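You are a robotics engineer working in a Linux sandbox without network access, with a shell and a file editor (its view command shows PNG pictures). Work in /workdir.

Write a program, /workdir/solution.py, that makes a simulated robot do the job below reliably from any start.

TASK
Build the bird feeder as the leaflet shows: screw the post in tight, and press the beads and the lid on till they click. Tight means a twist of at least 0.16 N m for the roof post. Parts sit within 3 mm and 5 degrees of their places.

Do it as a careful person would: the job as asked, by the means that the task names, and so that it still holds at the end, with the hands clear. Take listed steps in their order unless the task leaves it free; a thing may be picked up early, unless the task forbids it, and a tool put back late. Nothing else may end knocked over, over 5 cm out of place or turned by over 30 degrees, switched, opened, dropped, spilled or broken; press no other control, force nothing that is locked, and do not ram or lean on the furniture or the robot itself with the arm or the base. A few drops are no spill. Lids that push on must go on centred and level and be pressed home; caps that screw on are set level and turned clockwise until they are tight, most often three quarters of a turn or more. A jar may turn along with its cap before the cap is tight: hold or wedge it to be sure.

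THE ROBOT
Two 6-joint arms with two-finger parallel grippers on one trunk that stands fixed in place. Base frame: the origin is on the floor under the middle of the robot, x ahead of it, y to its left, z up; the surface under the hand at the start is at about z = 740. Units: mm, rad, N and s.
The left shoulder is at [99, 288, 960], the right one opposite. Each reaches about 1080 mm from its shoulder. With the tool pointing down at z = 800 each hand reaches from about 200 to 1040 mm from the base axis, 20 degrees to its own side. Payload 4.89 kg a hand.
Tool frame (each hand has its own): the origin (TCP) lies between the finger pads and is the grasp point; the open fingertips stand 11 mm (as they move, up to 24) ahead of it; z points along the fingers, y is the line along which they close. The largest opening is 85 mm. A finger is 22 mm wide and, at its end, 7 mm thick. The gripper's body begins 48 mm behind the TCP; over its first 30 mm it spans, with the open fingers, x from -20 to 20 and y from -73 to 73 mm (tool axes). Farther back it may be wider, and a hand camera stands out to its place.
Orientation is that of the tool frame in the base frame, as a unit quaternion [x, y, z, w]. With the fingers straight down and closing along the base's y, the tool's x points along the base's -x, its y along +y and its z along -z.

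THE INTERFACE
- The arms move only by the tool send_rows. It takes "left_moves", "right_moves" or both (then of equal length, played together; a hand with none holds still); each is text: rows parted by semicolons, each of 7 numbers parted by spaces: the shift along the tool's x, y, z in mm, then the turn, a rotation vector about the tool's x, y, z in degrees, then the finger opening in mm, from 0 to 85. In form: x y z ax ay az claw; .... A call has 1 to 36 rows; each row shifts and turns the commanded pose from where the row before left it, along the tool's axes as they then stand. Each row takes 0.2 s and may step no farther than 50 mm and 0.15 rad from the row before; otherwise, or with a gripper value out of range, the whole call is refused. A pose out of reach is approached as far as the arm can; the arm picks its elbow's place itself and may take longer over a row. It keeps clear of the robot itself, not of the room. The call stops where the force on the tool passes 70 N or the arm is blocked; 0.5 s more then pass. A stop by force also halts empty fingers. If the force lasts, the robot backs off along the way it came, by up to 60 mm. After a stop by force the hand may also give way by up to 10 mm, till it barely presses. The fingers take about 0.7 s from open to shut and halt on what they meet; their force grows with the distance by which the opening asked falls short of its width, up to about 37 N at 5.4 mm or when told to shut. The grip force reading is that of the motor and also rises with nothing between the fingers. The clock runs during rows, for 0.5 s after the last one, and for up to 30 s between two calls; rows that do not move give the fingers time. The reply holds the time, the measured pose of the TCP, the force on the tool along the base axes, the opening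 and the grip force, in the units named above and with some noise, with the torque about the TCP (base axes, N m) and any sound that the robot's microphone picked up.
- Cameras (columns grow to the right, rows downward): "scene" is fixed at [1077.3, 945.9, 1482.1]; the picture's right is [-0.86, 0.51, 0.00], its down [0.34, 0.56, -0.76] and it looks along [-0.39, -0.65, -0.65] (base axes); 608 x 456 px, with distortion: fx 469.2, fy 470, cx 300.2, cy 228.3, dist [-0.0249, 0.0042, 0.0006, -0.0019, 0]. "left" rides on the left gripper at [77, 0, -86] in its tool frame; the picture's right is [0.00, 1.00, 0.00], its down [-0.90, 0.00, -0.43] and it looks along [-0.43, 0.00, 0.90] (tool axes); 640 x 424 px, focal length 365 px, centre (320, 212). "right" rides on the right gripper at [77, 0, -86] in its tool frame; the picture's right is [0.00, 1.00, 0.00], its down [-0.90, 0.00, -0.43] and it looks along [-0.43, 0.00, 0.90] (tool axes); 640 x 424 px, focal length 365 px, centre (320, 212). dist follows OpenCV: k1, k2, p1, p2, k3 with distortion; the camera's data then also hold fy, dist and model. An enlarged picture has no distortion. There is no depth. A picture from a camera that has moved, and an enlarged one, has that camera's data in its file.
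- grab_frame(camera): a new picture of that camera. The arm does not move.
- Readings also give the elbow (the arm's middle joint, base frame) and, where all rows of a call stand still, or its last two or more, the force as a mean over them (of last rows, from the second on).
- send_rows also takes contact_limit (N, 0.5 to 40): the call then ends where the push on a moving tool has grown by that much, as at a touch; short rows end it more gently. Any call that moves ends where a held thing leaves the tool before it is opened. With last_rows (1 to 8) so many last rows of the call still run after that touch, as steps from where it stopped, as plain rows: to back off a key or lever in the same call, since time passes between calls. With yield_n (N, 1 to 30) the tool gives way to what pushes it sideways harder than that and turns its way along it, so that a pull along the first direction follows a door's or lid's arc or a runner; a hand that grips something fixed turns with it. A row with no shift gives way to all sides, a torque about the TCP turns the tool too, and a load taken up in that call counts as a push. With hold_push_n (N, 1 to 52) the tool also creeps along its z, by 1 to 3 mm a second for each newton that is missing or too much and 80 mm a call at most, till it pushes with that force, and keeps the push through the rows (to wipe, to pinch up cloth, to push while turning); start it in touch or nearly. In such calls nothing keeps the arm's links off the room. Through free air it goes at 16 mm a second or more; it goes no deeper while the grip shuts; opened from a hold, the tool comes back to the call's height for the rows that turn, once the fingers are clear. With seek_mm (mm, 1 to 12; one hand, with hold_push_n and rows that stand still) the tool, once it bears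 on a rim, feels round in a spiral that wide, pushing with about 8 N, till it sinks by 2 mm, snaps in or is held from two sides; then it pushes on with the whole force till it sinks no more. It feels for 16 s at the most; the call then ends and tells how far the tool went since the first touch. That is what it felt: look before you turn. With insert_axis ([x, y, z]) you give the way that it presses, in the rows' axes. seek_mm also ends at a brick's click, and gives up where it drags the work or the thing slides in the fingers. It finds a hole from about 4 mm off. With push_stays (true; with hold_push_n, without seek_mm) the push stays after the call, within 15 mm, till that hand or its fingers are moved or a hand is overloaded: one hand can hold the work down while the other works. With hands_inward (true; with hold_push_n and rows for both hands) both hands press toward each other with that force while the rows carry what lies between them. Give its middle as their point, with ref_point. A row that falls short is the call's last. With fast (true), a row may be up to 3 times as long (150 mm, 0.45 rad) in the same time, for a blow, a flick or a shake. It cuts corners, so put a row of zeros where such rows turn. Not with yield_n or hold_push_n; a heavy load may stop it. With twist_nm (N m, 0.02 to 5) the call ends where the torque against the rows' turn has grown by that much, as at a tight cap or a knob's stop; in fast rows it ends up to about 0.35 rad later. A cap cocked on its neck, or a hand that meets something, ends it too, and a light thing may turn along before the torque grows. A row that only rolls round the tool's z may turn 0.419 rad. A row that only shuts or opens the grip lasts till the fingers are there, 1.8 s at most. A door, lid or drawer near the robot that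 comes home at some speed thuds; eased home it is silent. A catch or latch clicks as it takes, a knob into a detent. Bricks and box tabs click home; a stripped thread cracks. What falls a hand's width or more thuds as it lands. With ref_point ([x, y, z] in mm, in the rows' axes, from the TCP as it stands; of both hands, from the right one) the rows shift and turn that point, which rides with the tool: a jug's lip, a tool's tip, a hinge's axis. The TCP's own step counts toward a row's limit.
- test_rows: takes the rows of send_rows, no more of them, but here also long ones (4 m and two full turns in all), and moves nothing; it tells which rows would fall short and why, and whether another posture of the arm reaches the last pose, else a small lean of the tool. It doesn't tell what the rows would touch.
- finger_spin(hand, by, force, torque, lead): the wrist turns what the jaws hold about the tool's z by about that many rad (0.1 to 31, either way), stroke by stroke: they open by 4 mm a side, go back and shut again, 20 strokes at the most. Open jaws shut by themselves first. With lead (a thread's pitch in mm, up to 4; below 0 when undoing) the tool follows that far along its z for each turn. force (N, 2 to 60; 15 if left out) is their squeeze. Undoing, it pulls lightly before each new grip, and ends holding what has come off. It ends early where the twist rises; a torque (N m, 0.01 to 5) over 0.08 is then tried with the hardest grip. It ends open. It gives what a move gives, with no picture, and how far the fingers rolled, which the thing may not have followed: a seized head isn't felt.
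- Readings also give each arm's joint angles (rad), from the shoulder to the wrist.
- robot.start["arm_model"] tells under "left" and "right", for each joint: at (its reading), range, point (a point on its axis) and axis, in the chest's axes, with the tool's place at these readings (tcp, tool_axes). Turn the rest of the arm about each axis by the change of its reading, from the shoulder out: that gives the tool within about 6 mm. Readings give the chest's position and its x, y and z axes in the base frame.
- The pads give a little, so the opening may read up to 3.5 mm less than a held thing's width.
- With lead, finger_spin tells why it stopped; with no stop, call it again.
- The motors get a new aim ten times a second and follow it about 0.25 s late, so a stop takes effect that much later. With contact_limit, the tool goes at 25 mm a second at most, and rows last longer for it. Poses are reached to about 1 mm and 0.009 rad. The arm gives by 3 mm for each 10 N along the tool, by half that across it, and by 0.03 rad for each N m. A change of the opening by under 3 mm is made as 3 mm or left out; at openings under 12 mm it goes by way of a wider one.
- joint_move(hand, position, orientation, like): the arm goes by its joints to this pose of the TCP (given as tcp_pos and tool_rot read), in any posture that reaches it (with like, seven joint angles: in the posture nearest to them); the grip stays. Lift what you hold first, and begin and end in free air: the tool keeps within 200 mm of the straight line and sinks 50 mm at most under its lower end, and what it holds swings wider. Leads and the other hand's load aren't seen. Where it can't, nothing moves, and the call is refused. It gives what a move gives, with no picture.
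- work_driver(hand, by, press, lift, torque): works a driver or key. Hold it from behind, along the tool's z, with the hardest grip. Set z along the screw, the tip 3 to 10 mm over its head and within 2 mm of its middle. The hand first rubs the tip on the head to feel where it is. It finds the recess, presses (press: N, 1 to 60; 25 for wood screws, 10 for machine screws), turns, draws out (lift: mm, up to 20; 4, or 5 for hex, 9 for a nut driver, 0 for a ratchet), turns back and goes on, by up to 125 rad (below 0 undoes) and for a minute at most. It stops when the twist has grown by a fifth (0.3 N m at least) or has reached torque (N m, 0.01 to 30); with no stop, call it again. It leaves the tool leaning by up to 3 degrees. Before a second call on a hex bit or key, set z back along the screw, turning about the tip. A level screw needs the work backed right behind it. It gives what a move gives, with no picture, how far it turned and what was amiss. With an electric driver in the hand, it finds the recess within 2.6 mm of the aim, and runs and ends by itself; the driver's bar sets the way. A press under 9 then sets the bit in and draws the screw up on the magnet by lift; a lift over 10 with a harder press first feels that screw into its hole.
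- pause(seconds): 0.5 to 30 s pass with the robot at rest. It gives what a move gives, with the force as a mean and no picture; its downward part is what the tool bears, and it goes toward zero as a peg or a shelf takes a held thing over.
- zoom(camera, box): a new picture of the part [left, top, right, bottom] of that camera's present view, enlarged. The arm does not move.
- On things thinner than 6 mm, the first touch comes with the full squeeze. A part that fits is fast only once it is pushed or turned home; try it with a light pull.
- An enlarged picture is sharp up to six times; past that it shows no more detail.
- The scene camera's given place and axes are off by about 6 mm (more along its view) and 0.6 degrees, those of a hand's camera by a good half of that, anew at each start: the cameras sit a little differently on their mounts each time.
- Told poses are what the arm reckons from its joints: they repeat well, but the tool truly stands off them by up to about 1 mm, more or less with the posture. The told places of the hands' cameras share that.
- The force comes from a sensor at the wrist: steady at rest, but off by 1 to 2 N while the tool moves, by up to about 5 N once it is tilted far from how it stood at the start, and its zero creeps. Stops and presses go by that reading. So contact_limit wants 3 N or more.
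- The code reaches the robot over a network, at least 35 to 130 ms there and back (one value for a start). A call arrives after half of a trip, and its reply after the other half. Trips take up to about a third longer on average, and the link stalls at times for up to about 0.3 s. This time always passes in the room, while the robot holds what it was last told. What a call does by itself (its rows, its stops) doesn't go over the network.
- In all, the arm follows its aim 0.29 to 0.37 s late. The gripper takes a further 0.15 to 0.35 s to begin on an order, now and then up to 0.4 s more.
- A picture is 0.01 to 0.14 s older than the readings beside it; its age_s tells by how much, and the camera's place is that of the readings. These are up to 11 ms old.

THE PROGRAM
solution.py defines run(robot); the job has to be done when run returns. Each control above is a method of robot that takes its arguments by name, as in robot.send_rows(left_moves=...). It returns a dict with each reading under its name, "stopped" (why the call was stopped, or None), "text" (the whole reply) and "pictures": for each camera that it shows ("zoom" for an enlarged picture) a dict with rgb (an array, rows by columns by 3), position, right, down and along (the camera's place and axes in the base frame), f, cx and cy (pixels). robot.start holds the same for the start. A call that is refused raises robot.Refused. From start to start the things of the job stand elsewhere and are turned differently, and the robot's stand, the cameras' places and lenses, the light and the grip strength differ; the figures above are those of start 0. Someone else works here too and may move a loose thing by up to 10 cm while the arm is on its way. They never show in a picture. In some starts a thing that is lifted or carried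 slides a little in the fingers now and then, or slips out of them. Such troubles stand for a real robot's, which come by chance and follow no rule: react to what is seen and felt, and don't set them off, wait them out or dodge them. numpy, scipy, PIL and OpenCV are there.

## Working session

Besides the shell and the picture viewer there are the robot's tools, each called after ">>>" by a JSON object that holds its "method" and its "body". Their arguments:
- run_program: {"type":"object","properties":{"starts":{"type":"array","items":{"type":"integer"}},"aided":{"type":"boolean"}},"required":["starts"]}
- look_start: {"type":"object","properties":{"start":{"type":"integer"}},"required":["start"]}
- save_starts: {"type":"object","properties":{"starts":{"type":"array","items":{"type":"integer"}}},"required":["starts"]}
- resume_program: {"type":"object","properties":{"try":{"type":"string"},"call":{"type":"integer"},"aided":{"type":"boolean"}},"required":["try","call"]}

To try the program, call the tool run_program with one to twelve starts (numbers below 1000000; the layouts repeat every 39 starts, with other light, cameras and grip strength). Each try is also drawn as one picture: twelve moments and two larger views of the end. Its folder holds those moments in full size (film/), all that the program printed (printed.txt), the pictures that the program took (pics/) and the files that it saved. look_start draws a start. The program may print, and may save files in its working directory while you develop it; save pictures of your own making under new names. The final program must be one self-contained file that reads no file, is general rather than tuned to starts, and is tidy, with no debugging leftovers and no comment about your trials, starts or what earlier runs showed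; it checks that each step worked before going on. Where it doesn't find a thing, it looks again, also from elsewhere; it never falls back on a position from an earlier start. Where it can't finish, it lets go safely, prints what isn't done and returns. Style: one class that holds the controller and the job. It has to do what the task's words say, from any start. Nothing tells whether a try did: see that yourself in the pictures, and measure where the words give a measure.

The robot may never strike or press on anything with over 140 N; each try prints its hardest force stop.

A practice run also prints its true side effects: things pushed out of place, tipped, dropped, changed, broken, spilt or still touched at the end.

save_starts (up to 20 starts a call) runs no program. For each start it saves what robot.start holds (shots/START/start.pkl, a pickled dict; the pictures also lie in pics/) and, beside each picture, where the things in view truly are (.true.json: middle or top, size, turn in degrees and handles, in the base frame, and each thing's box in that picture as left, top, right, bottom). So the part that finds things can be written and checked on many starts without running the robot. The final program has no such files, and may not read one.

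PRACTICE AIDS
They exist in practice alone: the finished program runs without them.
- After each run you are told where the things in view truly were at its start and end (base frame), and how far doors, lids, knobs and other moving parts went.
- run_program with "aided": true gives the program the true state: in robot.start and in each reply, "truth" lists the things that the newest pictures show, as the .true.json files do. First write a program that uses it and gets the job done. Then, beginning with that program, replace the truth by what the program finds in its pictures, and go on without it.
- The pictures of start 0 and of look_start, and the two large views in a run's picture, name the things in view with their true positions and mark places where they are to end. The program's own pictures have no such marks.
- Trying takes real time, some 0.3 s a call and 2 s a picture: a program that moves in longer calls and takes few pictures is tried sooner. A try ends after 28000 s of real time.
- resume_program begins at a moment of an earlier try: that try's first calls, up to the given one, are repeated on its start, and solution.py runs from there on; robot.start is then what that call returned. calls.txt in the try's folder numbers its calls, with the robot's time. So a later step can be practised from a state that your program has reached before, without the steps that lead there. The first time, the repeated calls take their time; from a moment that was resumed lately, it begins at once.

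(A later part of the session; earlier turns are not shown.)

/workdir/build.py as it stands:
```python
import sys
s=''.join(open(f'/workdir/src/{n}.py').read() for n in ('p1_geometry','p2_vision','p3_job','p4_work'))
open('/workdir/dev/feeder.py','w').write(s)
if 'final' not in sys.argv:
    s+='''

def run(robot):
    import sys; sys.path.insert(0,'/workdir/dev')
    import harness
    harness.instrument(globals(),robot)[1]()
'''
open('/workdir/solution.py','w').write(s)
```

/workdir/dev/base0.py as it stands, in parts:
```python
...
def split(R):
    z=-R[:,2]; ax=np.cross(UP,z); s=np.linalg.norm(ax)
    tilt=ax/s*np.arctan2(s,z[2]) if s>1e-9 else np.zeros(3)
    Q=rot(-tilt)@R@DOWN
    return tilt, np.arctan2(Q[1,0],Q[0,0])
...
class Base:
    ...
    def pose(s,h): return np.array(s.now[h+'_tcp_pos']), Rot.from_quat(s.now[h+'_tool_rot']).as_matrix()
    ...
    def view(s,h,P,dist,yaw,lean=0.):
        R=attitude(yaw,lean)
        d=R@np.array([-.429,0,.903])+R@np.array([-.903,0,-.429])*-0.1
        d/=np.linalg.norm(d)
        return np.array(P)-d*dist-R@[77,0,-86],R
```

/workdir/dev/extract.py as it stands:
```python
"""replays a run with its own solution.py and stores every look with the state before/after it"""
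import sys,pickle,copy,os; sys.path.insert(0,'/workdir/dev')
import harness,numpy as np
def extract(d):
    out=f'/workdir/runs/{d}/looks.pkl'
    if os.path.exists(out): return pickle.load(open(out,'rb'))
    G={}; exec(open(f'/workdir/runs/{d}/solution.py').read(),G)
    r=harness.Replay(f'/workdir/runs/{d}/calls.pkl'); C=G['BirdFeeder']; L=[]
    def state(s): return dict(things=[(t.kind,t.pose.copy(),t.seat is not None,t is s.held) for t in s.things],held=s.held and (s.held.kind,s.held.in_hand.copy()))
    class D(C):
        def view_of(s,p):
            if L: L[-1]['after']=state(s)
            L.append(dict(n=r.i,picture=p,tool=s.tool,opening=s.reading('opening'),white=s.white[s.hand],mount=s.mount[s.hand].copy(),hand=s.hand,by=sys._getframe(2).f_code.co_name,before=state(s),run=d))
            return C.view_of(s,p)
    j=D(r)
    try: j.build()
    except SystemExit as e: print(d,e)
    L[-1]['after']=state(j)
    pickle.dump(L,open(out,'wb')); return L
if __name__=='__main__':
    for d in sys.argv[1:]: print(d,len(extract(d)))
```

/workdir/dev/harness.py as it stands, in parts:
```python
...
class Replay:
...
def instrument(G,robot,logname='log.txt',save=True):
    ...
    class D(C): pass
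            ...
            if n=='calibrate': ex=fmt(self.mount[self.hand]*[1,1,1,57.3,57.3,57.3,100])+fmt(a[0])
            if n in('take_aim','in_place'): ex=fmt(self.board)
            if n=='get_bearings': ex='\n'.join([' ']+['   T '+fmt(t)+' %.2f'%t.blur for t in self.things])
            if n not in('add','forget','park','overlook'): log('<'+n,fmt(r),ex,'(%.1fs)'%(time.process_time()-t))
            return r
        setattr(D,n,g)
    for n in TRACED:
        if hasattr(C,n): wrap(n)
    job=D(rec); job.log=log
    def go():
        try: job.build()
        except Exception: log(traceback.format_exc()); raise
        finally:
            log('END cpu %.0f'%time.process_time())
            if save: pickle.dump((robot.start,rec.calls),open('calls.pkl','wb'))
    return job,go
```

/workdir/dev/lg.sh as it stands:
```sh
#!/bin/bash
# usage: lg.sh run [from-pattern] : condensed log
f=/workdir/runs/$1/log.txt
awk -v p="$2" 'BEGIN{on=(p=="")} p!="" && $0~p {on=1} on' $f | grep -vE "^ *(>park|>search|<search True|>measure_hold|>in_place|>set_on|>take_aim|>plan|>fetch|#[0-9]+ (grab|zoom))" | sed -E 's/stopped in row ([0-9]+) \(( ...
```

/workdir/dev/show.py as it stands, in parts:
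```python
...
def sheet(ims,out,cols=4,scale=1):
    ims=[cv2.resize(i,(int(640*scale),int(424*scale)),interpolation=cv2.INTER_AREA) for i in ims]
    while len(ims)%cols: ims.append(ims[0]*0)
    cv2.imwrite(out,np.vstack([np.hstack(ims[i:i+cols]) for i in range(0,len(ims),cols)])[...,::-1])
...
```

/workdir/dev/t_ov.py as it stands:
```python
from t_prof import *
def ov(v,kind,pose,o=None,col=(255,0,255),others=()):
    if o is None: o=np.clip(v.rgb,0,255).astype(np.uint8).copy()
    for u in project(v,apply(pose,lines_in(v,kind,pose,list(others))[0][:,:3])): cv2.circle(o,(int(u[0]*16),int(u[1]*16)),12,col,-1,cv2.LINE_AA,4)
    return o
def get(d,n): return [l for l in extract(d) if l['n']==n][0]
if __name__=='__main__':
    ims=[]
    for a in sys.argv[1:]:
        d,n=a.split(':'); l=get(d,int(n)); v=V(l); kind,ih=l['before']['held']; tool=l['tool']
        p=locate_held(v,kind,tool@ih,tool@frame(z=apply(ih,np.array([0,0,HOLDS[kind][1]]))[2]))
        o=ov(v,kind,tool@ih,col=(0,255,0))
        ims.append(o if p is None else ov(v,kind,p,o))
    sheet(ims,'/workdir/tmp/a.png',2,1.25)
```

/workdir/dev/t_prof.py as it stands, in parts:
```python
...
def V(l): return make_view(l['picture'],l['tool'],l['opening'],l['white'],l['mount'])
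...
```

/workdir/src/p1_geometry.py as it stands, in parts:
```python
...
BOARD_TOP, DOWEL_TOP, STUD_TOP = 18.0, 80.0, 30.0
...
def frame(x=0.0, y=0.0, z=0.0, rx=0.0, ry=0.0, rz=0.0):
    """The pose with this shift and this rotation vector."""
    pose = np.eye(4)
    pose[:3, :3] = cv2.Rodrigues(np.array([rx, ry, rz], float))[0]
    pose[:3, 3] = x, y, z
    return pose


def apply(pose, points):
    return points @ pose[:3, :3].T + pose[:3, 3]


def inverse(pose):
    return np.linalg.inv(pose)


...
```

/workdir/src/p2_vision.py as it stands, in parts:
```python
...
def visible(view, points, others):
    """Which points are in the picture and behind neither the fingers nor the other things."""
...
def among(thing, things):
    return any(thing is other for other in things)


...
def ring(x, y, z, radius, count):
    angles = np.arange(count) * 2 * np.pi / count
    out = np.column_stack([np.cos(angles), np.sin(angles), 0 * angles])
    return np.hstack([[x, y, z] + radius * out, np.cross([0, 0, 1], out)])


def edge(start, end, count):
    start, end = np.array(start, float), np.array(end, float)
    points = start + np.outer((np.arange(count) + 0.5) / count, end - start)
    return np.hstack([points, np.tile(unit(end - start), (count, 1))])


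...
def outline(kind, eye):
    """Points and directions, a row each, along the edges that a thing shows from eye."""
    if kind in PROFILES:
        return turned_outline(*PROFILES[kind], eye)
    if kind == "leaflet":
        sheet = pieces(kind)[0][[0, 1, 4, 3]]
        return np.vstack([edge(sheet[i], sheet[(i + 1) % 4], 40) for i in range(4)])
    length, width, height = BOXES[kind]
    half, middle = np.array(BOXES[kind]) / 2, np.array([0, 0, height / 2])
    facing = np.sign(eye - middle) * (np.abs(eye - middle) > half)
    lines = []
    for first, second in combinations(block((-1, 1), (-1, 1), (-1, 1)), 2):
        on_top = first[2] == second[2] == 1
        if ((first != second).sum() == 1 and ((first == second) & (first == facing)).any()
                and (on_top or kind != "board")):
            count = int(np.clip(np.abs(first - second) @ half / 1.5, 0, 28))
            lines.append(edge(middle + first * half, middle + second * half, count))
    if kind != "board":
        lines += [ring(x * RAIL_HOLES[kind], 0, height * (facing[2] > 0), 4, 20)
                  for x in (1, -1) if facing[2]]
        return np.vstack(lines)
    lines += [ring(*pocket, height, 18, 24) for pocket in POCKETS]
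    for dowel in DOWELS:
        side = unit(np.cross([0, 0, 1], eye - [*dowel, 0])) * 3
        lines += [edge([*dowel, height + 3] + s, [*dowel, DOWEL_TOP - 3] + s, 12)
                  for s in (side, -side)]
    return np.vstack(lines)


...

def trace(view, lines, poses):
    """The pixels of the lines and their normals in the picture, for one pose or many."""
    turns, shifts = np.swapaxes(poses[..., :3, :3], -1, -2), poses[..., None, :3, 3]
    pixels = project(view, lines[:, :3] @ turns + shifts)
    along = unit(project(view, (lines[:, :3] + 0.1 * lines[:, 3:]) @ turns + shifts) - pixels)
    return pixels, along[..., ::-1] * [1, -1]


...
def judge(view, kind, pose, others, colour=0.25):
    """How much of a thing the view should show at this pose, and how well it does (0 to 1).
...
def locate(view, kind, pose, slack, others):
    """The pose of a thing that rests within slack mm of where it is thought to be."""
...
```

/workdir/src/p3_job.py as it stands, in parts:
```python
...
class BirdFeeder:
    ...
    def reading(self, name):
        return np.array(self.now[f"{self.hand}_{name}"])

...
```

>>> {"method": "run_program", "body": {"starts": [0,1,2,8]}}

```text
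start 0: the program ran to its end; ended at 1455 s after 658 calls; force stops 0; side effects: none; picture: runs/018_start0/film.png
truly, at the start (base frame, mm): feeder board middle [702.0, 127.0, 780.0], turned -167.0 degrees; seed cup middle [770.0, 387.0, 763.0], turned -22.0 degrees; seed cup middle [821.0, 440.0, 763.0], turned -36.0 degrees; thread spool middle [641.0, 292.0, 754.0], turned -41.0 degrees; thread spool middle [516.0, 215.0, 754.0], turned 68.0 degrees; thread spool middle [441.0, 200.0, 754.0], turned 45.0 degrees; thread spool middle [337.0, -18.0, 754.0], turned 114.0 degrees; long rail middle [575.0, -10.0, 746.0], turned -42.0 degrees; long rail middle [468.0, 33.0, 746.0], turned 138.0 degrees; short rail middle [520.0, -86.0, 746.0], turned -44.0 degrees; short rail middle [533.0, -202.0, 746.0], turned 131.0 degrees; roof post middle [894.0, 547.0, 754.0], turned 170.0 degrees; wooden bead middle [666.0, 341.0, 751.0], turned -152.0 degrees; wooden bead middle [598.0, 337.0, 751.0], turned 77.0 degrees; wooden bead middle [728.0, 332.0, 751.0], turned 153.0 degrees; wooden bead middle [472.0, 105.0, 751.0], turned 69.0 degrees
truly, at the end (base frame, mm): feeder board middle [699.0, 128.0, 780.0], turned -166.0 degrees; seed cup middle [655.0, 116.0, 774.0], turned -53.0 degrees; seed cup middle [745.0, 138.0, 774.0], turned 172.0 degrees; thread spool middle [604.0, 161.0, 772.0], turned -88.0 degrees; thread spool middle [795.0, 94.0, 772.0], turned 21.0 degrees; thread spool middle [629.0, 54.0, 772.0], turned 140.0 degrees; thread spool middle [769.0, 201.0, 772.0], turned 52.0 degrees; long rail middle [687.0, 182.0, 792.0], turned 14.0 degrees; long rail middle [713.0, 74.0, 792.0], turned -167.0 degrees; short rail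 middle [616.0, 108.0, 804.0], turned -77.0 degrees; short rail middle [783.0, 148.0, 804.0], turned 104.0 degrees; roof post middle [699.0, 128.0, 826.0], turned 146.0 degrees; wooden bead middle [684.0, 296.0, 751.0], turned -159.0 degrees; wooden bead middle [519.0, -1.0, 751.0], turned -31.0 degrees; wooden bead middle [593.0, -67.0, 751.0], turned 130.0 degrees; wooden bead middle [425.0, 35.0, 751.0], turned 40.0 degrees
Stopped: a bead could not be fitted. Not fitted: bead, lid.

start 1: the program ran to its end; ended at 1242 s after 627 calls; force stops 0; side effects: none; picture: runs/018_start1/film.png
truly, at the start (base frame, mm): feeder board middle [685.0, 145.0, 780.0], turned -135.0 degrees; seed cup middle [692.0, 357.0, 763.0], turned -167.0 degrees; seed cup middle [848.0, 458.0, 763.0], turned -149.0 degrees; thread spool middle [808.0, 89.0, 754.0], turned 112.0 degrees; thread spool middle [597.0, 237.0, 754.0], turned -118.0 degrees; thread spool middle [410.0, -67.0, 754.0], turned -177.0 degrees; thread spool middle [508.0, 226.0, 754.0], turned 124.0 degrees; long rail middle [567.0, 13.0, 746.0], turned -38.0 degrees; long rail middle [541.0, -40.0, 746.0], turned -46.0 degrees; short rail middle [433.0, 3.0, 746.0], turned 136.0 degrees; short rail middle [564.0, -190.0, 746.0], turned -59.0 degrees; roof post middle [528.0, 274.0, 807.0], turned 48.0 degrees; wooden bead middle [873.0, 177.0, 751.0], turned 39.0 degrees; wooden bead middle [445.0, 112.0, 751.0], turned 105.0 degrees; wooden bead middle [848.0, 228.0, 751.0], turned -153.0 degrees; wooden bead middle [322.0, 57.0, 751.0], turned -155.0 degrees
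truly, at the end (base frame, mm): feeder board middle [657.0, 146.0, 780.0], turned -133.0 degrees; seed cup middle [626.0, 111.0, 774.0], turned -150.0 degrees; seed cup middle [690.0, 179.0, 774.0], turned 93.0 degrees; thread spool middle [559.0, 120.0, 772.0], turned 114.0 degrees; thread spool middle [674.0, 245.0, 772.0], turned 156.0 degrees; thread spool middle [640.0, 45.0, 772.0], turned 170.0 degrees; thread spool middle [756.0, 170.0, 772.0], turned 111.0 degrees; long rail middle [617.0, 183.0, 792.0], turned 47.0 degrees; long rail middle [776.0, 325.0, 746.0], turned 0.0 degrees; short rail middle [433.0, 3.0, 746.0], turned 136.0 degrees; short rail middle [564.0, -190.0, 746.0], turned -59.0 degrees; roof post middle [657.0, 146.0, 826.0], turned 41.0 degrees; wooden bead middle [873.0, 177.0, 751.0], turned 39.0 degrees; wooden bead middle [445.0, 112.0, 751.0], turned 105.0 degrees; wooden bead middle [848.0, 228.0, 751.0], turned -153.0 degrees; wooden bead middle [322.0, 57.0, 751.0], turned -155.0 degrees
Stopped: a long rail could not be fitted. Not fitted: long rail, short rail, bead, lid.

start 2: the program ran to its end; ended at 1417 s after 636 calls; force stops 0; side effects: none; picture: runs/018_start2/film.png
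truly, at the start (base frame, mm): feeder board middle [657.0, 93.0, 780.0], turned -52.0 degrees; seed cup middle [723.0, 384.0, 763.0], turned 130.0 degrees; seed cup middle [889.0, 561.0, 763.0], turned 123.0 degrees; thread spool middle [718.0, 215.0, 754.0], turned 52.0 degrees; thread spool middle [563.0, 308.0, 754.0], turned -107.0 degrees; thread spool middle [453.0, 147.0, 754.0], turned 29.0 degrees; thread spool middle [565.0, -118.0, 754.0], turned -138.0 degrees; long rail middle [582.0, -4.0, 746.0], turned -46.0 degrees; long rail middle [500.0, 21.0, 746.0], turned 138.0 degrees; short rail middle [465.0, -60.0, 746.0], turned -6.0 degrees; short rail middle [581.0, -200.0, 746.0], turned -46.0 degrees; roof post middle [667.0, 258.0, 807.0], turned -111.0 degrees; wooden bead middle [802.0, 218.0, 751.0], turned 168.0 degrees; wooden bead middle [764.0, 298.0, 751.0], turned 54.0 degrees; wooden bead middle [373.0, 91.0, 751.0], turned -139.0 degrees; wooden bead middle [310.0, 2.0, 751.0], turned 110.0 degrees
truly, at the end (base frame, mm): feeder board middle [654.0, 95.0, 780.0], turned -52.0 degrees; seed cup middle [626.0, 132.0, 774.0], turned 97.0 degrees; seed cup middle [683.0, 58.0, 774.0], turned -157.0 degrees; thread spool middle [559.0, 129.0, 772.0], turned 61.0 degrees; thread spool middle [647.0, 196.0, 772.0], turned -59.0 degrees; thread spool middle [750.0, 62.0, 772.0], turned 68.0 degrees; thread spool middle [663.0, -6.0, 772.0], turned -91.0 degrees; long rail middle [610.0, 62.0, 792.0], turned -53.0 degrees; long rail middle [699.0, 128.0, 792.0], turned 128.0 degrees; short rail middle [602.0, 162.0, 804.0], turned 37.0 degrees; short rail middle [705.0, 27.0, 804.0], turned 37.0 degrees; roof post middle [654.0, 95.0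, 826.0], turned -126.0 degrees; wooden bead middle [440.0, 31.0, 751.0], turned 131.0 degrees; wooden bead middle [781.0, 291.0, 751.0], turned 74.0 degrees; wooden bead middle [557.0, 270.0, 751.0], turned -104.0 degrees; wooden bead middle [520.0, -29.0, 751.0], turned 129.0 degrees
Stopped: a bead could not be fitted. Not fitted: bead, lid.

start 8: the program ran to its end; ended at 1353 s after 618 calls; force stops 0; side effects: none; picture: runs/018_start8/film.png
truly, at the start (base frame, mm): feeder board middle [695.0, 133.0, 780.0], turned -132.0 degrees; seed cup middle [767.0, 392.0, 763.0], turned -82.0 degrees; seed cup middle [841.0, 510.0, 763.0], turned -33.0 degrees; thread spool middle [695.0, 368.0, 754.0], turned 21.0 degrees; thread spool middle [357.0, 56.0, 754.0], turned 173.0 degrees; thread spool middle [459.0, 197.0, 754.0], turned 20.0 degrees; thread spool middle [395.0, 106.0, 754.0], turned -91.0 degrees; long rail middle [407.0, 22.0, 746.0], turned -131.0 degrees; long rail middle [575.0, -45.0, 746.0], turned -49.0 degrees; short rail middle [537.0, -72.0, 746.0], turned -41.0 degrees; short rail middle [508.0, -112.0, 746.0], turned -43.0 degrees; roof post middle [541.0, 166.0, 807.0], turned 135.0 degrees; wooden bead middle [840.0, 98.0, 751.0], turned 42.0 degrees; wooden bead middle [594.0, 191.0, 751.0], turned 151.0 degrees; wooden bead middle [591.0, 280.0, 751.0], turned 102.0 degrees; wooden bead middle [653.0, -18.0, 751.0], turned 48.0 degrees
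truly, at the end (base frame, mm): feeder board middle [694.0, 133.0, 780.0], turned -133.0 degrees; seed cup middle [663.0, 98.0, 774.0], turned -80.0 degrees; seed cup middle [726.0, 167.0, 774.0], turned -150.0 degrees; thread spool middle [596.0, 107.0, 772.0], turned 10.0 degrees; thread spool middle [711.0, 233.0, 772.0], turned 130.0 degrees; thread spool middle [793.0, 158.0, 772.0], turned -5.0 degrees; thread spool middle [678.0, 33.0, 772.0], turned -125.0 degrees; long rail middle [735.0, 96.0, 792.0], turned -133.0 degrees; long rail middle [653.0, 170.0, 792.0], turned 47.0 degrees; short rail middle [636.0, 70.0, 804.0], turned -42.0 degrees; short rail middle [752.0, 196.0, 804.0], turned -43.0 degrees; roof post middle [694.0, 133.0, 826.0], turned 140.0 degrees; wooden bead middle [613.0, -47.0, 751.0], turned 28.0 degrees; wooden bead middle [513.0, 174.0, 751.0], turned -105.0 degrees; wooden bead middle [813.0, 293.0, 751.0], turned 106.0 degrees; wooden bead middle [507.0, 196.0, 751.0], turned 57.0 degrees
Stopped: a bead is not to be seen. Not fitted: bead, lid.
```

```bash
cd /workdir && W=140 dev/lg.sh 018_start0 "do_step bead" | head -42;  for s in 0 2 8; do grep -c "<measure_hold False" runs/018_start$s/log.txt; grep -E "lose_held$" runs/018_start$s/log.txt | wc -l; done
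```

```text
>do_step bead
 >mount_part bead<727.1 331.6 740.0 y0.0 t0.0>
   <plan [<727.1 331.6 740.0 y0.0 t0.0>,<-0.0 0.0 27.0 y0.0 t0.0>] 
   #272 l t677 n17  p[727.7, 332.1, 822.5] F[-0.6, 0.0, -0.2] T-0.01 o32.1 
   #274 l t681 n12 {'contact_limit': 6} p[727.9, 332.2, 767.0] F[0.0, 0.5, -0.3] T-0.03 o32.1 
   #275 l t682 n1  p[727.9, 332.2, 767.0] F[0.3, 0.4, -0.2] T-0.03 o21.6 
   #276 l t684 n4  p[727.6, 332.5, 821.8] F[-0.3, 0.1, -0.9] T-0.03 o21.6 
  <fetch True 
    #277 l t689 n21  p[628.2, 54.1, 858.1] F[-0.5, 0.1, 0.0] T-0.01 o21.6 
    <measure_hold True bead d[0.02, 0.16, 0.63] rot[0.0, -0.0, 0.0]
    >overlook [699.0, 127.8, 740.0]
     #280 l t694 n18  p[559.4, 189.3, 1083.0] F[0.7, -0.1, -0.5] T0.0 o21.6 
    #282 l t700 n18  p[630.0, 53.8, 860.5] F[-0.4, 0.0, -0.2] T-0.02 o21.6 
    <measure_hold True bead d[0.08, -0.11, 0.25] rot[-0.0, -0.0, -0.0]
    >overlook [699.0, 127.8, 740.0]
     #285 l t705 n18  p[559.5, 190.0, 1082.7] F[0.9, 0.2, -0.3] T-0.01 o21.6 
    #287 l t710 n18  p[629.5, 54.7, 860.3] F[-0.6, -0.1, -0.1] T-0.01 o21.6 
    <measure_hold True bead d[-0.17, 0.29, -0.12] rot[0.0, -0.0, 0.0]
    >overlook [699.0, 127.8, 740.0]
     #290 l t716 n18  p[560.9, 189.9, 1083.1] F[0.9, -0.3, -0.6] T0.02 o21.6 
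    #292 l t721 n18  p[629.4, 53.7, 860.3] F[-0.4, -0.5, -0.3] T0.0 o21.6 
    <measure_hold True bead d[0.31, 0.06, -2.08] rot[0.0, 0.1, 0.0]
    >overlook [699.0, 127.8, 740.0]
     #295 l t726 n18  p[559.5, 190.4, 1082.7] F[0.8, 0.1, -0.8] T0.0 o21.6 
   <take_aim False board<699.0 127.8 740.0 y13.6 t0.0>
  <set_on None 
 <mount_part False 
 >put_away
  >set_down [8]
   #297 l t731 n18  p[606.9, -66.2, 821.6] F[0.1, 0.1, 0.0] T0.0 o21.6 
   <measure_hold True bead d[-0.49, -0.25, -0.04] rot[0.0, 0.1, 0.0]
   #300 l t734 n6  p[605.2, -65.2, 771.7] F[-0.4, -0.2, 0.0] T0.0 o21.6 
   #301 l t736 n16 {'contact_limit': 3} p[604.9, -65.0, 764.9] F[0.5, 0.2, 0.8] T-0.02 o21.6 STOP10 touch
   #302 l t738 n1  p[604.9, -65.0, 764.8] F[0.1, 0.1, 0.0] T-0.03 o32.1 
   #303 l t740 n5  p[604.7, -65.0, 840.3] F[-0.3, -0.3, -0.5] T-0.04 o32.1 
  <set_down True 
 <put_away None 
 >mount_part bead<665.8 340.6 740.0 y0.0 t0.0>
   <plan [<665.8 340.6 740.0 y0.0 t0.0>,<-0.0 0.0 27.0 y0.0 t0.0>] 
   #305 l t745 n20  p[666.5, 340.1, 821.8] F[-0.6, -0.3, -0.6] T-0.03 o32.1 
   #307 l t749 n11 {'contact_limit': 6} p[665.7, 340.0, 767.3] F[0.0, -0.4, -0.3] T-0.03 o32.1 
   #308 l t751 n1  p[665.6, 340.0, 766.5] F[-0.1, -0.2, -0.4] T-0.01 o21.6 
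8
2
0
0
0
3
```

```bash
cd /workdir && python3 - <<'E'
s=open('dev/harness.py').read()
s=s.replace("""    job=D(rec); job.log=log
""","""    L=[]
    def state(s): return dict(things=[(t.kind,t.pose.copy(),t.seat is not None,t is s.held) for t in s.things],held=s.held and (s.held.kind,s.held.in_hand.copy()))
    def view_of(s,p):
        import sys
        if L: L[-1]['after']=state(s)
        L.append(dict(n=len(rec.calls),picture=p,tool=s.tool,opening=s.reading('opening'),white=s.white[s.hand],mount=s.mount[s.hand].copy(),hand=s.hand,by=sys._getframe(2).f_code.co_name,before=state(s)))
        return C.view_of(s,p)
    D.view_of=view_of
    job=D(rec); job.log=log
""")
s=s.replace("            if save: pickle.dump((robot.start,rec.calls),open('calls.pkl','wb'))","""            if save:
                pickle.dump((robot.start,rec.calls),open('calls.pkl','wb'))
                L[-1]['after']=state(job)
                pickle.dump([{k:v for k,v in l.items() if k!='picture'} for l in L],open('states.pkl','wb'))""")
open('dev/harness.py','w').write(s)
s=open('dev/extract.py').read()
s=s.replace("    G={}; exec","""    st=f'/workdir/runs/{d}/states.pkl'
    if os.path.exists(st):
        start,calls=pickle.load(open(f'/workdir/runs/{d}/calls.pkl','rb')); L=pickle.load(open(st,'rb'))
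        for l in L: l['picture']=start['pictures'][l['hand']] if l['n']==0 else list(calls[l['n']-1][2]['pictures'].values())[0]
        return L
    G={}; exec""")
s=s.replace("def extract(d):","import functools\n@functools.lru_cache(2)\ndef extract(d):")
open('dev/extract.py','w').write(s)
E
df -h /workdir | tail -1; du -sh runs; cd dev; (time python3 extract.py 018_start0 > /dev/null) 2>&1 | grep real &
python3 extract.py 018_start1 >/dev/null; wait
cat > t_look.py <<'E'
from t_ov import *
def things(l,when='before'): return [SimpleNamespace(kind=k,pose=p,fit=f,held=h) for k,p,f,h in l[when]['things']]
if __name__=='__main__':
    ims=[]
    for a in sys.argv[1:]:
        d,n=a.split(':'); l=get(d,int(n)); v=V(l); T=things(l); o=None
        if l['before']['held']:
            for t in T:
                if t.held: t.pose=l['tool']@l['before']['held'][1]
        for t in T:
            oth=[x for x in T if x is not t]
            o=ov(v,t.kind,t.pose,o,(0,255,0) if t.kind=='board' else (255,0,255),oth)
            sh,sc=judge(v,t.kind,t.pose,oth) if t.kind!='leaflet' else (0,0)
            if t.kind=='board': print(a,t.kind,'%.2f %.2f'%(sh,sc))
        ims.append(o)
    sheet(ims,'/workdir/tmp/a.png',2 if len(ims)<5 else 3,1.2 if len(ims)<5 else .9)
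E
python3 t_look.py 018_start0:278 018_start0:279 018_start0:281 018_start0:293
```

```text
/dev/vda        252G  3.5G   78G   5% /
2.1G	runs
real	2m24.076s
018_start0:278 board 0.00 0.00
018_start0:279 board 0.07 0.82
018_start0:281 board 0.25 0.56
018_start0:293 board 0.00 0.00
```

View /workdir/tmp/a.png

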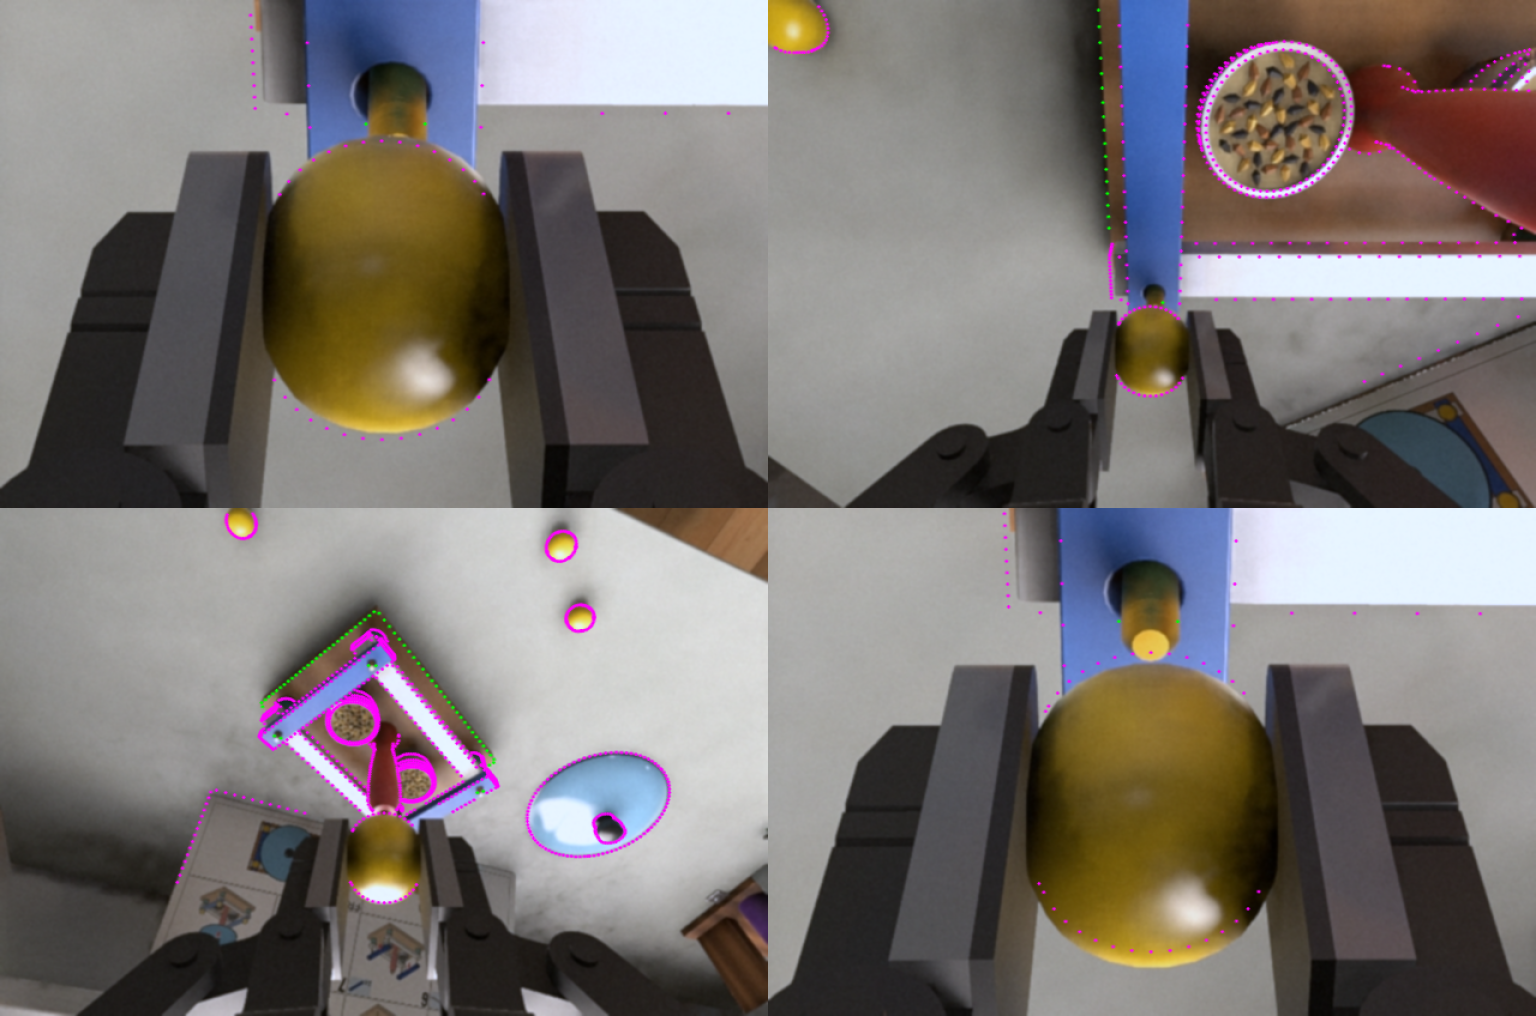

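```bash
cd /workdir && grep -B1 "<measure_hold False" runs/018_start0/log.txt | grep -v "^--" | cut -c1-60 | paste - - | head; for s in 0 8; do grep -B3 -A3 ">lose_held" runs/018_start$s/log.txt | cut -c1-190; done; W=130 dev/lg.sh 018_start1 "do_step long" | grep -vE "^ *#" | head -50
```

```text
     #391 zoom	    <measure_hold False bead d[0.0, 0.0, 0.0] rot[0.0, 0.0, 
     #401 zoom	    <measure_hold False bead d[0.0, 0.0, 0.0] rot[-0.0, 0.0,
     #406 zoom	    <measure_hold False bead d[0.0, 0.0, 0.0] rot[-0.0, 0.0,
     #424 zoom	    <measure_hold False bead d[0.0, 0.0, 0.0] rot[0.0, 0.0, 
     #434 zoom	    <measure_hold False bead d[0.0, 0.0, 0.0] rot[-0.0, 0.0,
     #439 zoom	    <measure_hold False bead d[0.0, 0.0, 0.0] rot[-0.0, 0.0,
    #444 zoom	   <measure_hold False bead d[0.0, 0.0, 0.0] rot[-0.0, 0.0, 
     #532 zoom	    <measure_hold False bead d[0.0, 0.0, 0.0] rot[-0.0, -0.0
   #215 l t560 n12 {'contact_limit': 6} p[501.6, 2.9, 768.3] F[-0.6, -0.3, 0.1] T-0.03 o28.0 
   #216 l t562 n1  p[501.6, 2.8, 768.3] F[-0.2, -0.6, 0.5] T-0.04 o18.1 
   #217 l t563 n4  p[502.0, 2.8, 823.2] F[-0.4, -0.4, -0.4] T-0.05 o0.0 stopped in row 4 (left hand): the held thing left the tool; the commanded pose is now the measured one
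   >lose_held
    >forget long rail<467.7 33.5 794.9 y-41.8 t0.1>
   <lose_held None  (0.0s)
   #218 l t564 n1  p[502.0, 2.8, 823.2] F[-0.6, -0.4, -0.3] T-0.05 o28.0 
--
  >set_on bead<597.9 337.2 740.0 y0.0 t0.0>
   >take_aim <-85.0 -55.0 70.0 y-90.0 t0.0> 22.00
    #382 l t900 n21  p[529.7, 136.4, 858.2] F[-0.2, -0.5, 0.1] T-0.03 o0.0 stopped in row 16 (left hand): the held thing left the tool; the commanded pose is now the measured one
    >lose_held
     >forget bead<529.5 136.8 832.3 y-71.7 t0.1>
    <lose_held None  (0.0s)
   <take_aim False board<699.0 127.8 740.0 y13.6 t0.0> (0.1s)
  >set_on short rail<537.0 -71.8 740.0 y-40.6 t0.0>
   >take_aim <-85.0 0.0 58.0 y-90.0 t0.0> 34.00
    #216 l t555 n18  p[551.8, -31.3, 975.5] F[-1.1, 0.1, 0.0] T0.03 o0.0 heard: thud | stopped in row 7 (left hand): the held thing left the tool; the commanded pose is now the measured one
    >lose_held
     >forget short rail<568.0 -45.4 947.2 y-41.0 t0.1>
    <lose_held None  (0.0s)
   <take_aim False board<694.4 133.0 740.0 y47.4 t0.0> (0.1s)
--
 >put_away
  >set_down [8]
   #274 l t673 n16  p[432.6, 53.5, 1062.0] F[-1.3, 0.3, 0.5] T0.02 o0.0 heard: thud, thud | stopped in row 9 (left hand): the held thing left the tool; the commanded pose is now the measured
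   >lose_held
    >forget bead<433.6 53.6 1034.1 y-29.8 t0.1>
   <lose_held None  (0.0s)
  <set_down False  (0.1s)
--
    >overlook [698.78, 138.94, 740.0]
     >park
     #527 l t1151 n16  p[558.9, 200.5, 1082.6] F[-0.6, -0.4, 0.0] T0.06 o0.0 heard: thud | stopped in row 16 (left hand): the held thing left the tool; the commanded pose is now the measured
     >lose_held
      >forget bead<564.2 198.6 1055.8 y-23.6 t10.1>
     <lose_held None  (0.0s)
     >park
>do_step long rail
 >mount_part long rail<567.0 13.4 740.0 y-37.8 t0.0>
   <plan [<567.0 13.4 740.0 y-37.8 t0.0>,<-45.7 0.0 28.2 y0.0 t10.0>] 
  <fetch True 
    <measure_hold True long rail d[-0.58, 0.14, 0.39] rot[0.0, -0.1, 0.1]
   <take_aim True board<656.6 145.1 740.0 y47.2 t0.0>
  <set_on <0.0 55.0 46.0 y0.0 t0.0> 
  <in_place True board<656.6 145.1 740.0 y47.2 t0.0>
 <mount_part True 
 >mount_part long rail<540.6 -39.2 740.0 y-45.9 t0.0>
   <plan [<540.6 -39.2 740.0 y-45.9 t0.0>,<45.7 0.0 28.2 y0.0 t10.0>] 
  <fetch True 
    <measure_hold True long rail d[-0.39, -0.11, 0.6] rot[0.0, -0.1, -0.1]
   <take_aim True board<660.0 140.7 740.0 y47.2 t0.0>
    <measure_hold True long rail d[-0.17, 0.09, 0.21] rot[0.0, 0.1, 0.0]
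   <take_aim True board<660.7 140.8 740.0 y47.2 t0.0>
    <measure_hold True long rail d[-0.71, -0.14, -0.01] rot[-0.0, 0.3, -0.0]
   <take_aim True board<660.4 140.6 740.0 y47.2 t0.0>
  <set_on None 
 <mount_part False 
 >put_away
  >set_down [48]
   <measure_hold True long rail d[-0.97, 0.15, 1.07] rot[-0.0, -1.4, 0.1]
  <set_down True 
 <put_away None 
 >mount_part long rail<774.2 323.6 740.0 y0.3 t0.0>
   <plan [<774.2 323.6 740.0 y0.3 t0.0>,<45.7 0.0 28.2 y0.0 t10.0>] 
  <fetch True 
    <measure_hold True long rail d[-3.61, -0.04, 1.45] rot[0.0, -0.9, -0.1]
   <take_aim True board<660.6 141.0 740.0 y47.1 t0.0>
    <measure_hold True long rail d[0.22, -0.08, -0.35] rot[-0.0, 0.9, 0.0]
   <take_aim True board<660.6 140.9 740.0 y47.2 t0.0>
    <measure_hold True long rail d[0.21, 0.08, -0.66] rot[0.0, 0.9, -0.0]
   <take_aim True board<660.7 141.0 740.0 y47.2 t0.0>
  <set_on None 
 <mount_part False 
 >put_away
  >set_down [48]
   <measure_hold True long rail d[0.25, -0.07, 0.31] rot[0.0, 0.6, -0.0]
  <set_down True 
 <put_away None 
 >mount_part long rail<771.3 323.9 740.0 y0.0 t0.0>
   <plan [<771.3 323.9 740.0 y0.0 t0.0>,<45.7 0.0 28.2 y0.0 t10.0>] 
  <fetch True 
    <measure_hold True long rail d[-0.35, -0.1, 0.34] rot[-0.0, 0.0, 0.0]
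   <take_aim True board<660.7 141.0 740.0 y47.1 t0.0>
    <measure_hold True long rail d[-0.19, -0.14, 0.4] rot[-0.0, 0.1, 0.0]
   <take_aim True board<660.8 140.7 740.0 y47.2 t0.0>
    <measure_hold True long rail d[-0.38, 0.02, -0.07] rot[0.0, 0.2, -0.1]
   <take_aim True board<660.6 141.0 740.0 y47.2 t0.0>
```

```bash
cd /workdir && awk '/mount_part long rail<540/{p=1} p' runs/018_start1/log.txt | grep -m4 -E "grab"; cd dev; python3 t_look.py 018_start1:184 018_start1:185 018_start0:391 018_start0:424
```

```text
   #202 grab_frame
     #207 grab_frame
    #208 grab_frame
     #216 grab_frame
018_start1:184 board 0.17 0.58Traceback (most recent call last):
  File "/workdir/dev/t_look.py", line 6, in <module>
    d,n=a.split(':'); l=get(d,int(n)); v=V(l); T=things(l); o=None
                        ~~~^^^^^^^^^^
  File "/workdir/dev/t_ov.py", line 6, in get
    def get(d,n): return [l for l in extract(d) if l['n']==n][0]
                         ~~~~~~~~~~~~~~~~~~~~~~~~~~~~~~~~~~~~^^^
IndexError: list index out of range
```

```bash
cd /workdir/dev; python3 t_look.py 018_start1:208 018_start1:217 018_start0:391 018_start0:424
```

```text
018_start1:208 board 0.19 0.45
018_start1:217 board 0.19 0.60
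018_start0:391 board 0.00 0.00
018_start0:424 board 0.00 0.00
```

View /workdir/tmp/a.png

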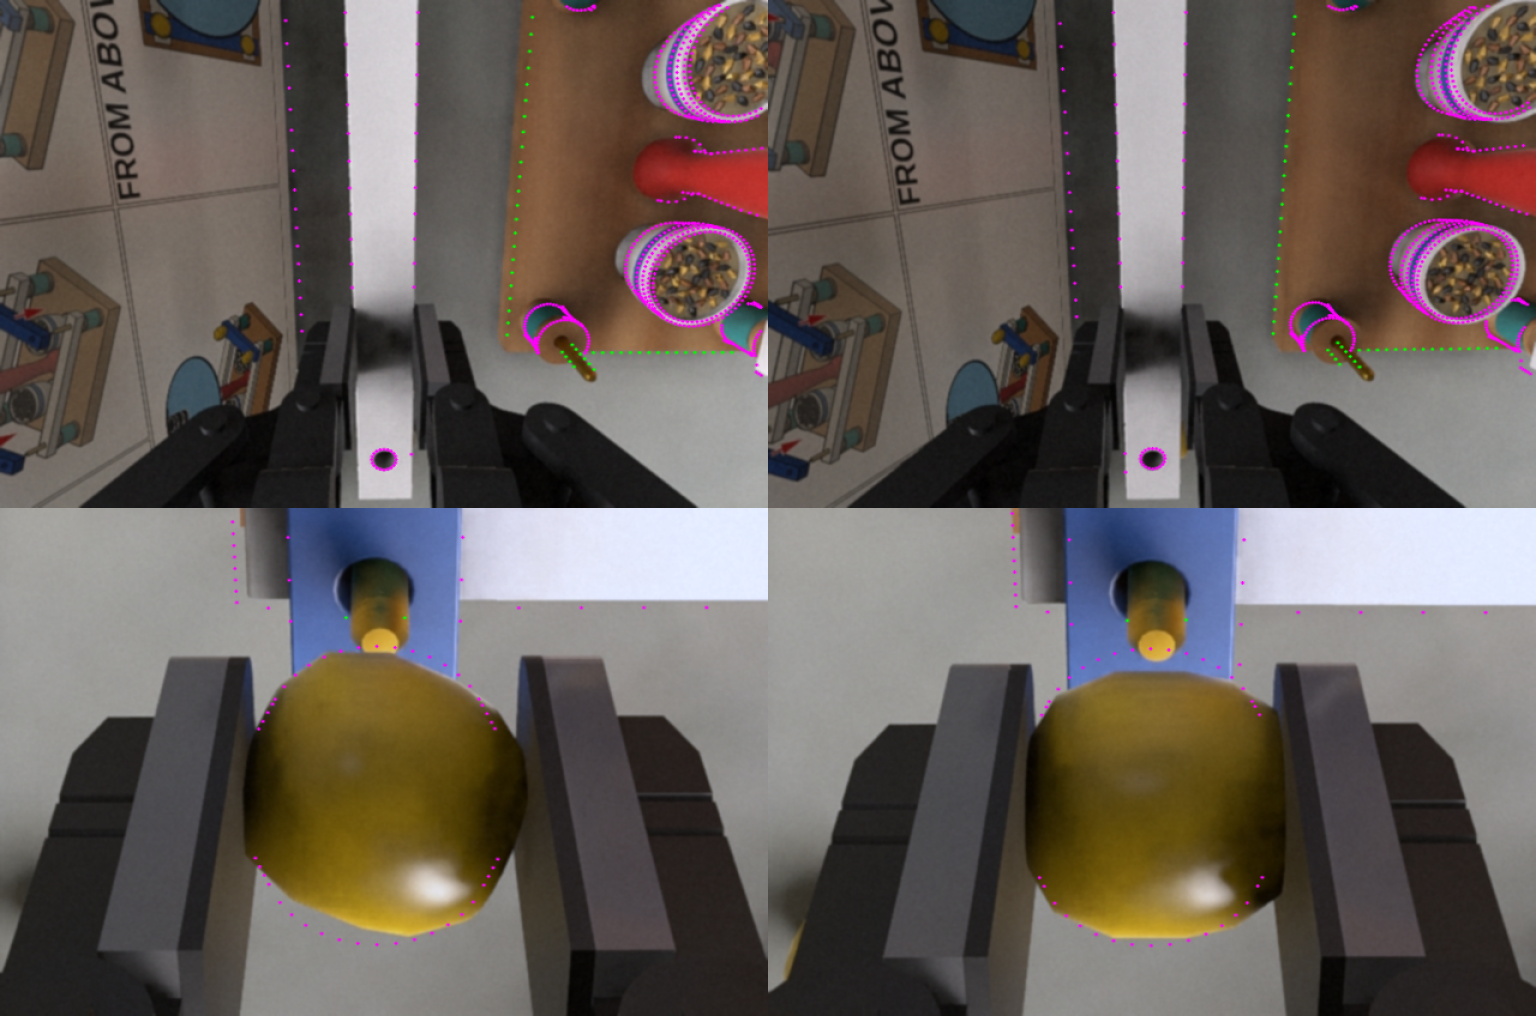

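```bash
cd /workdir && cat > dev/ed.py <<'E'
G,Vn,J,W=('/workdir/src/%s.py'%n for n in ('p1_geometry','p2_vision','p3_job','p4_work'))
def sub(f,a,b,n=1):
    s=open(f).read(); assert s.count(a)>=1,(f,a); open(f,'w').write(s.replace(a,b) if n==0 else s.replace(a,b,n))
def cut(f,a,b,new):
    s=open(f).read(); i=s.index(a); j=s.index(b,i); open(f,'w').write(s[:i]+new+s[j:])
E
cd dev; python3 - <<'E'
from ed import *
cut(Vn,'        on_top = first[2]','    if kind != "board":','''        if (first != second).sum() == 1 and ((first == second) & (first == facing)).any():
            count = int(np.clip(np.abs(first - second) @ half / 1.5, 0, 28))
            lines.append(edge(middle + first * half, middle + second * half, count))
''')
cut(Vn,'        lines += [edge([*dowel, height + 3]','def trace(','''        lines += [edge([*dowel, low] + s, [*dowel, high] + s, 6) for s in (side, -side)
                  for low, high in ((height + 3, DOWEL_TOP - 10), (DOWEL_TOP - 8, DOWEL_TOP - 2))]
        lines.append(ring(*dowel, DOWEL_TOP, 1.8, 12))
    return np.vstack(lines)


def lines_in(view, kind, pose, others):
    """The part of a thing's outline that the view shows, and how large a share that is.
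    The board's outline includes what is fitted to it."""
    lines = outline(kind, apply(inverse(pose), view.eye))
    riders = [other for other in others if kind == "board" and other.seat is not None]
    others = [other for other in others if not among(other, riders)]
    riders = [SimpleNamespace(kind=rider.kind, seat=rider.seat, pose=pose @ rider.seat)
              for rider in riders]
    seen = visible(view, apply(pose, lines[:, :3]), others + riders)
    for rider in riders:
        more = outline(rider.kind, apply(inverse(rider.pose), view.eye))
        more = more[::len(more) // 40 + 1]
        rest = others + [other for other in riders if other is not rider]
        seen = np.r_[seen, visible(view, apply(rider.pose, more[:, :3]), rest)]
        more = np.hstack([apply(rider.seat, more[:, :3]), more[:, 3:] @ rider.seat[:3, :3].T])
        lines = np.vstack([lines, more])
    return lines[seen], seen.mean()


''')
E
cd ..; python3 build.py; cd dev
cat > t_board.py <<'E'
from t_look import *
import re,time
def full(l,when='before'):
    T=things(l,when); B=[t for t in T if t.kind=='board'][0]
    for t in T:
        t.seat=inverse(B.pose)@t.pose if t.fit else None
        if t.held and l[when]['held']: t.pose=l['tool']@l[when]['held'][1]
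    return T,B
if __name__=='__main__':
  rng=np.random.default_rng(0)
  for d in sys.argv[1:]:
    t0=time.time(); n=0; last=None; cnt=0
    for l in extract(d):
        if l['by'] not in('take_aim','in_place','overlook') or not any(k=='board' for k,*_ in l['before']['things']) or not l['mount'].any(): continue
        T,B=full(l); key=(l['by'],sum(t.fit for t in T))
        if key==last or (l['by']!='take_aim' and rng.random()<.7): continue
        last=key
        v=V(l); oth=[t for t in T if t is not B]; out=[]
        for k in range(2):
            p0=B.pose@frame(*rng.uniform(-3,3,2),0,rz=rng.uniform(-.02,.02))
            p=locate(v,'board',p0,5,oth); n+=1
            out.append('%.1f %.1f %.1f'%(*p[:2,3],np.degrees(np.arctan2(p[1,0],p[0,0]))))
        far=locate(v,'board',B.pose@frame(30,35,0),20,oth)
        print(l['n'],*key,'was %.1f %.1f |'%tuple(B.pose[:2,3]),' | '.join(out),'sh %.2f sc %.2f'%judge(v,'board',p,oth),'far %.2f'%judge(v,'board',far,oth)[1])
    print((time.time()-t0)/n)
E
python3 t_board.py 018_start1 | head -22 > ../tmp/o1.txt & python3 t_board.py 018_start0 | awk 'NR<24 || /^[0-9.]+$/' > ../tmp/o2.txt; wait; cat ../tmp/o1.txt ../tmp/o2.txt
```

```text
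31 take_aim 0 was 683.9 145.1 | 684.0 144.5 45.5 | 683.9 144.5 45.5 sh 0.77 sc 0.68 far 0.19
98 take_aim 1 was 656.9 146.4 | 656.6 145.9 47.2 | 656.6 146.0 47.2 sh 0.48 sc 0.64 far 0.14
111 take_aim 2 was 656.6 145.9 | 657.0 146.3 47.2 | 657.0 146.3 47.2 sh 0.43 sc 0.64 far 0.21
127 take_aim 3 was 656.6 145.1 | 656.5 146.3 47.2 | 656.5 146.3 47.2 sh 0.31 sc 0.72 far 0.29
132 in_place 4 was 656.6 145.1 | 656.6 146.3 47.2 | 656.6 146.2 47.2 sh 0.42 sc 0.67 far 0.25
142 take_aim 4 was 656.6 145.1 | 656.7 145.9 47.2 | 656.7 145.9 47.2 sh 0.40 sc 0.69 far 0.24
160 take_aim 5 was 656.6 145.1 | 657.1 146.0 47.1 | 657.1 146.0 47.1 sh 0.29 sc 0.71 far 0.22
173 take_aim 6 was 656.6 145.1 | 656.6 145.9 47.1 | 656.6 145.9 47.1 sh 0.48 sc 0.62 far 0.16
190 take_aim 7 was 656.6 145.1 | 657.2 145.8 47.2 | 657.2 145.7 47.2 sh 0.49 sc 0.64 far 0.21
208 take_aim 8 was 656.6 145.1 | 656.4 144.3 47.1 | 656.6 144.2 47.3 sh 0.33 sc 0.57 far 0.07
413 overlook 8 was 654.9 146.1 | 656.5 145.4 47.3 | 656.5 145.4 47.3 sh 0.78 sc 0.51 far 0.14
421 take_aim 8 was 656.4 145.5 | 656.9 145.0 47.1 | 656.8 144.9 47.1 sh 0.33 sc 0.58 far 0.11
495 overlook 8 was 656.2 145.1 | 656.5 144.8 47.2 | 656.5 144.8 47.3 sh 0.58 sc 0.53 far 0.15
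503 take_aim 8 was 656.3 145.0 | 656.8 144.9 47.1 | 657.2 144.7 47.6 sh 0.33 sc 0.55 far 0.11
0.20377122504370554
55 take_aim 0 was 702.1 126.9 | 702.1 126.6 13.3 | 702.1 126.5 13.3 sh 0.57 sc 0.69 far 0.10
119 take_aim 1 was 702.4 126.0 | 698.8 127.4 13.6 | 698.8 127.3 13.5 sh 0.47 sc 0.65 far 0.17
135 take_aim 2 was 699.0 127.4 | 699.5 127.5 13.6 | 699.5 127.5 13.6 sh 0.42 sc 0.59 far 0.11
148 take_aim 3 was 699.6 127.4 | 698.8 127.7 13.5 | 698.8 127.7 13.5 sh 0.31 sc 0.73 far 0.34
155 in_place 4 was 698.8 127.7 | 698.8 127.7 13.4 | 698.8 127.7 13.4 sh 0.42 sc 0.67 far 0.34
163 take_aim 4 was 698.8 127.8 | 699.1 127.4 13.5 | 699.1 127.4 13.5 sh 0.34 sc 0.72 far 0.25
177 take_aim 5 was 698.6 127.9 | 698.7 127.2 13.6 | 698.8 127.2 13.6 sh 0.31 sc 0.71 far 0.22
190 take_aim 6 was 699.0 127.2 | 699.0 127.6 13.5 | 699.0 127.6 13.5 sh 0.30 sc 0.65 far 0.29
203 take_aim 7 was 698.7 127.0 | 698.9 127.6 13.5 | 698.9 127.7 13.5 sh 0.33 sc 0.67 far 0.13
229 take_aim 8 was 699.4 127.2 | 699.4 126.6 13.5 | 699.3 126.6 13.5 sh 0.31 sc 0.65 far 0.09
246 take_aim 9 was 698.6 127.4 | 699.2 127.5 13.6 | 699.3 127.6 13.6 sh 0.47 sc 0.62 far 0.19
261 take_aim 10 was 699.1 127.8 | 699.3 127.6 13.5 | 699.4 127.5 13.5 sh 0.33 sc 0.60 far 0.19
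271 in_place 11 was 699.4 127.5 | 699.4 128.0 13.6 | 699.2 127.9 13.6 sh 0.44 sc 0.57 far 0.21
279 take_aim 11 was 699.0 127.8 | 699.4 128.1 13.7 | 699.4 128.1 13.8 sh 0.16 sc 0.74 far 0.25
286 overlook 11 was 699.0 127.8 | 699.3 127.7 13.5 | 699.2 127.6 13.6 sh 0.53 sc 0.47 far 0.21
289 take_aim 11 was 699.0 127.8 | 699.0 127.8 13.8 | 699.1 127.8 13.9 sh 0.17 sc 0.71 far 0.32
314 overlook 11 was 699.0 127.8 | 699.2 127.9 13.6 | 699.2 127.9 13.5 sh 0.53 sc 0.47 far 0.21
317 take_aim 11 was 699.0 127.8 | 699.1 127.7 13.4 | 699.0 127.9 13.6 sh 0.18 sc 0.70 far 0.34
324 overlook 11 was 699.0 127.8 | 699.3 127.9 13.6 | 699.3 128.0 13.6 sh 0.54 sc 0.47 far 0.21
327 take_aim 11 was 699.0 127.8 | 699.1 128.0 13.7 | 699.1 127.9 13.6 sh 0.18 sc 0.70 far 0.37
360 overlook 11 was 699.0 127.8 | 699.0 127.9 13.6 | 699.0 128.0 13.5 sh 0.53 sc 0.47 far 0.21
363 take_aim 11 was 699.0 127.8 | 698.9 127.7 13.6 | 699.0 127.7 13.6 sh 0.19 sc 0.69 far 0.24
365 overlook 11 was 699.0 127.8 | 699.1 127.8 13.6 | 699.1 127.8 13.6 sh 0.54 sc 0.47 far 0.21
0.23693802704413733
```

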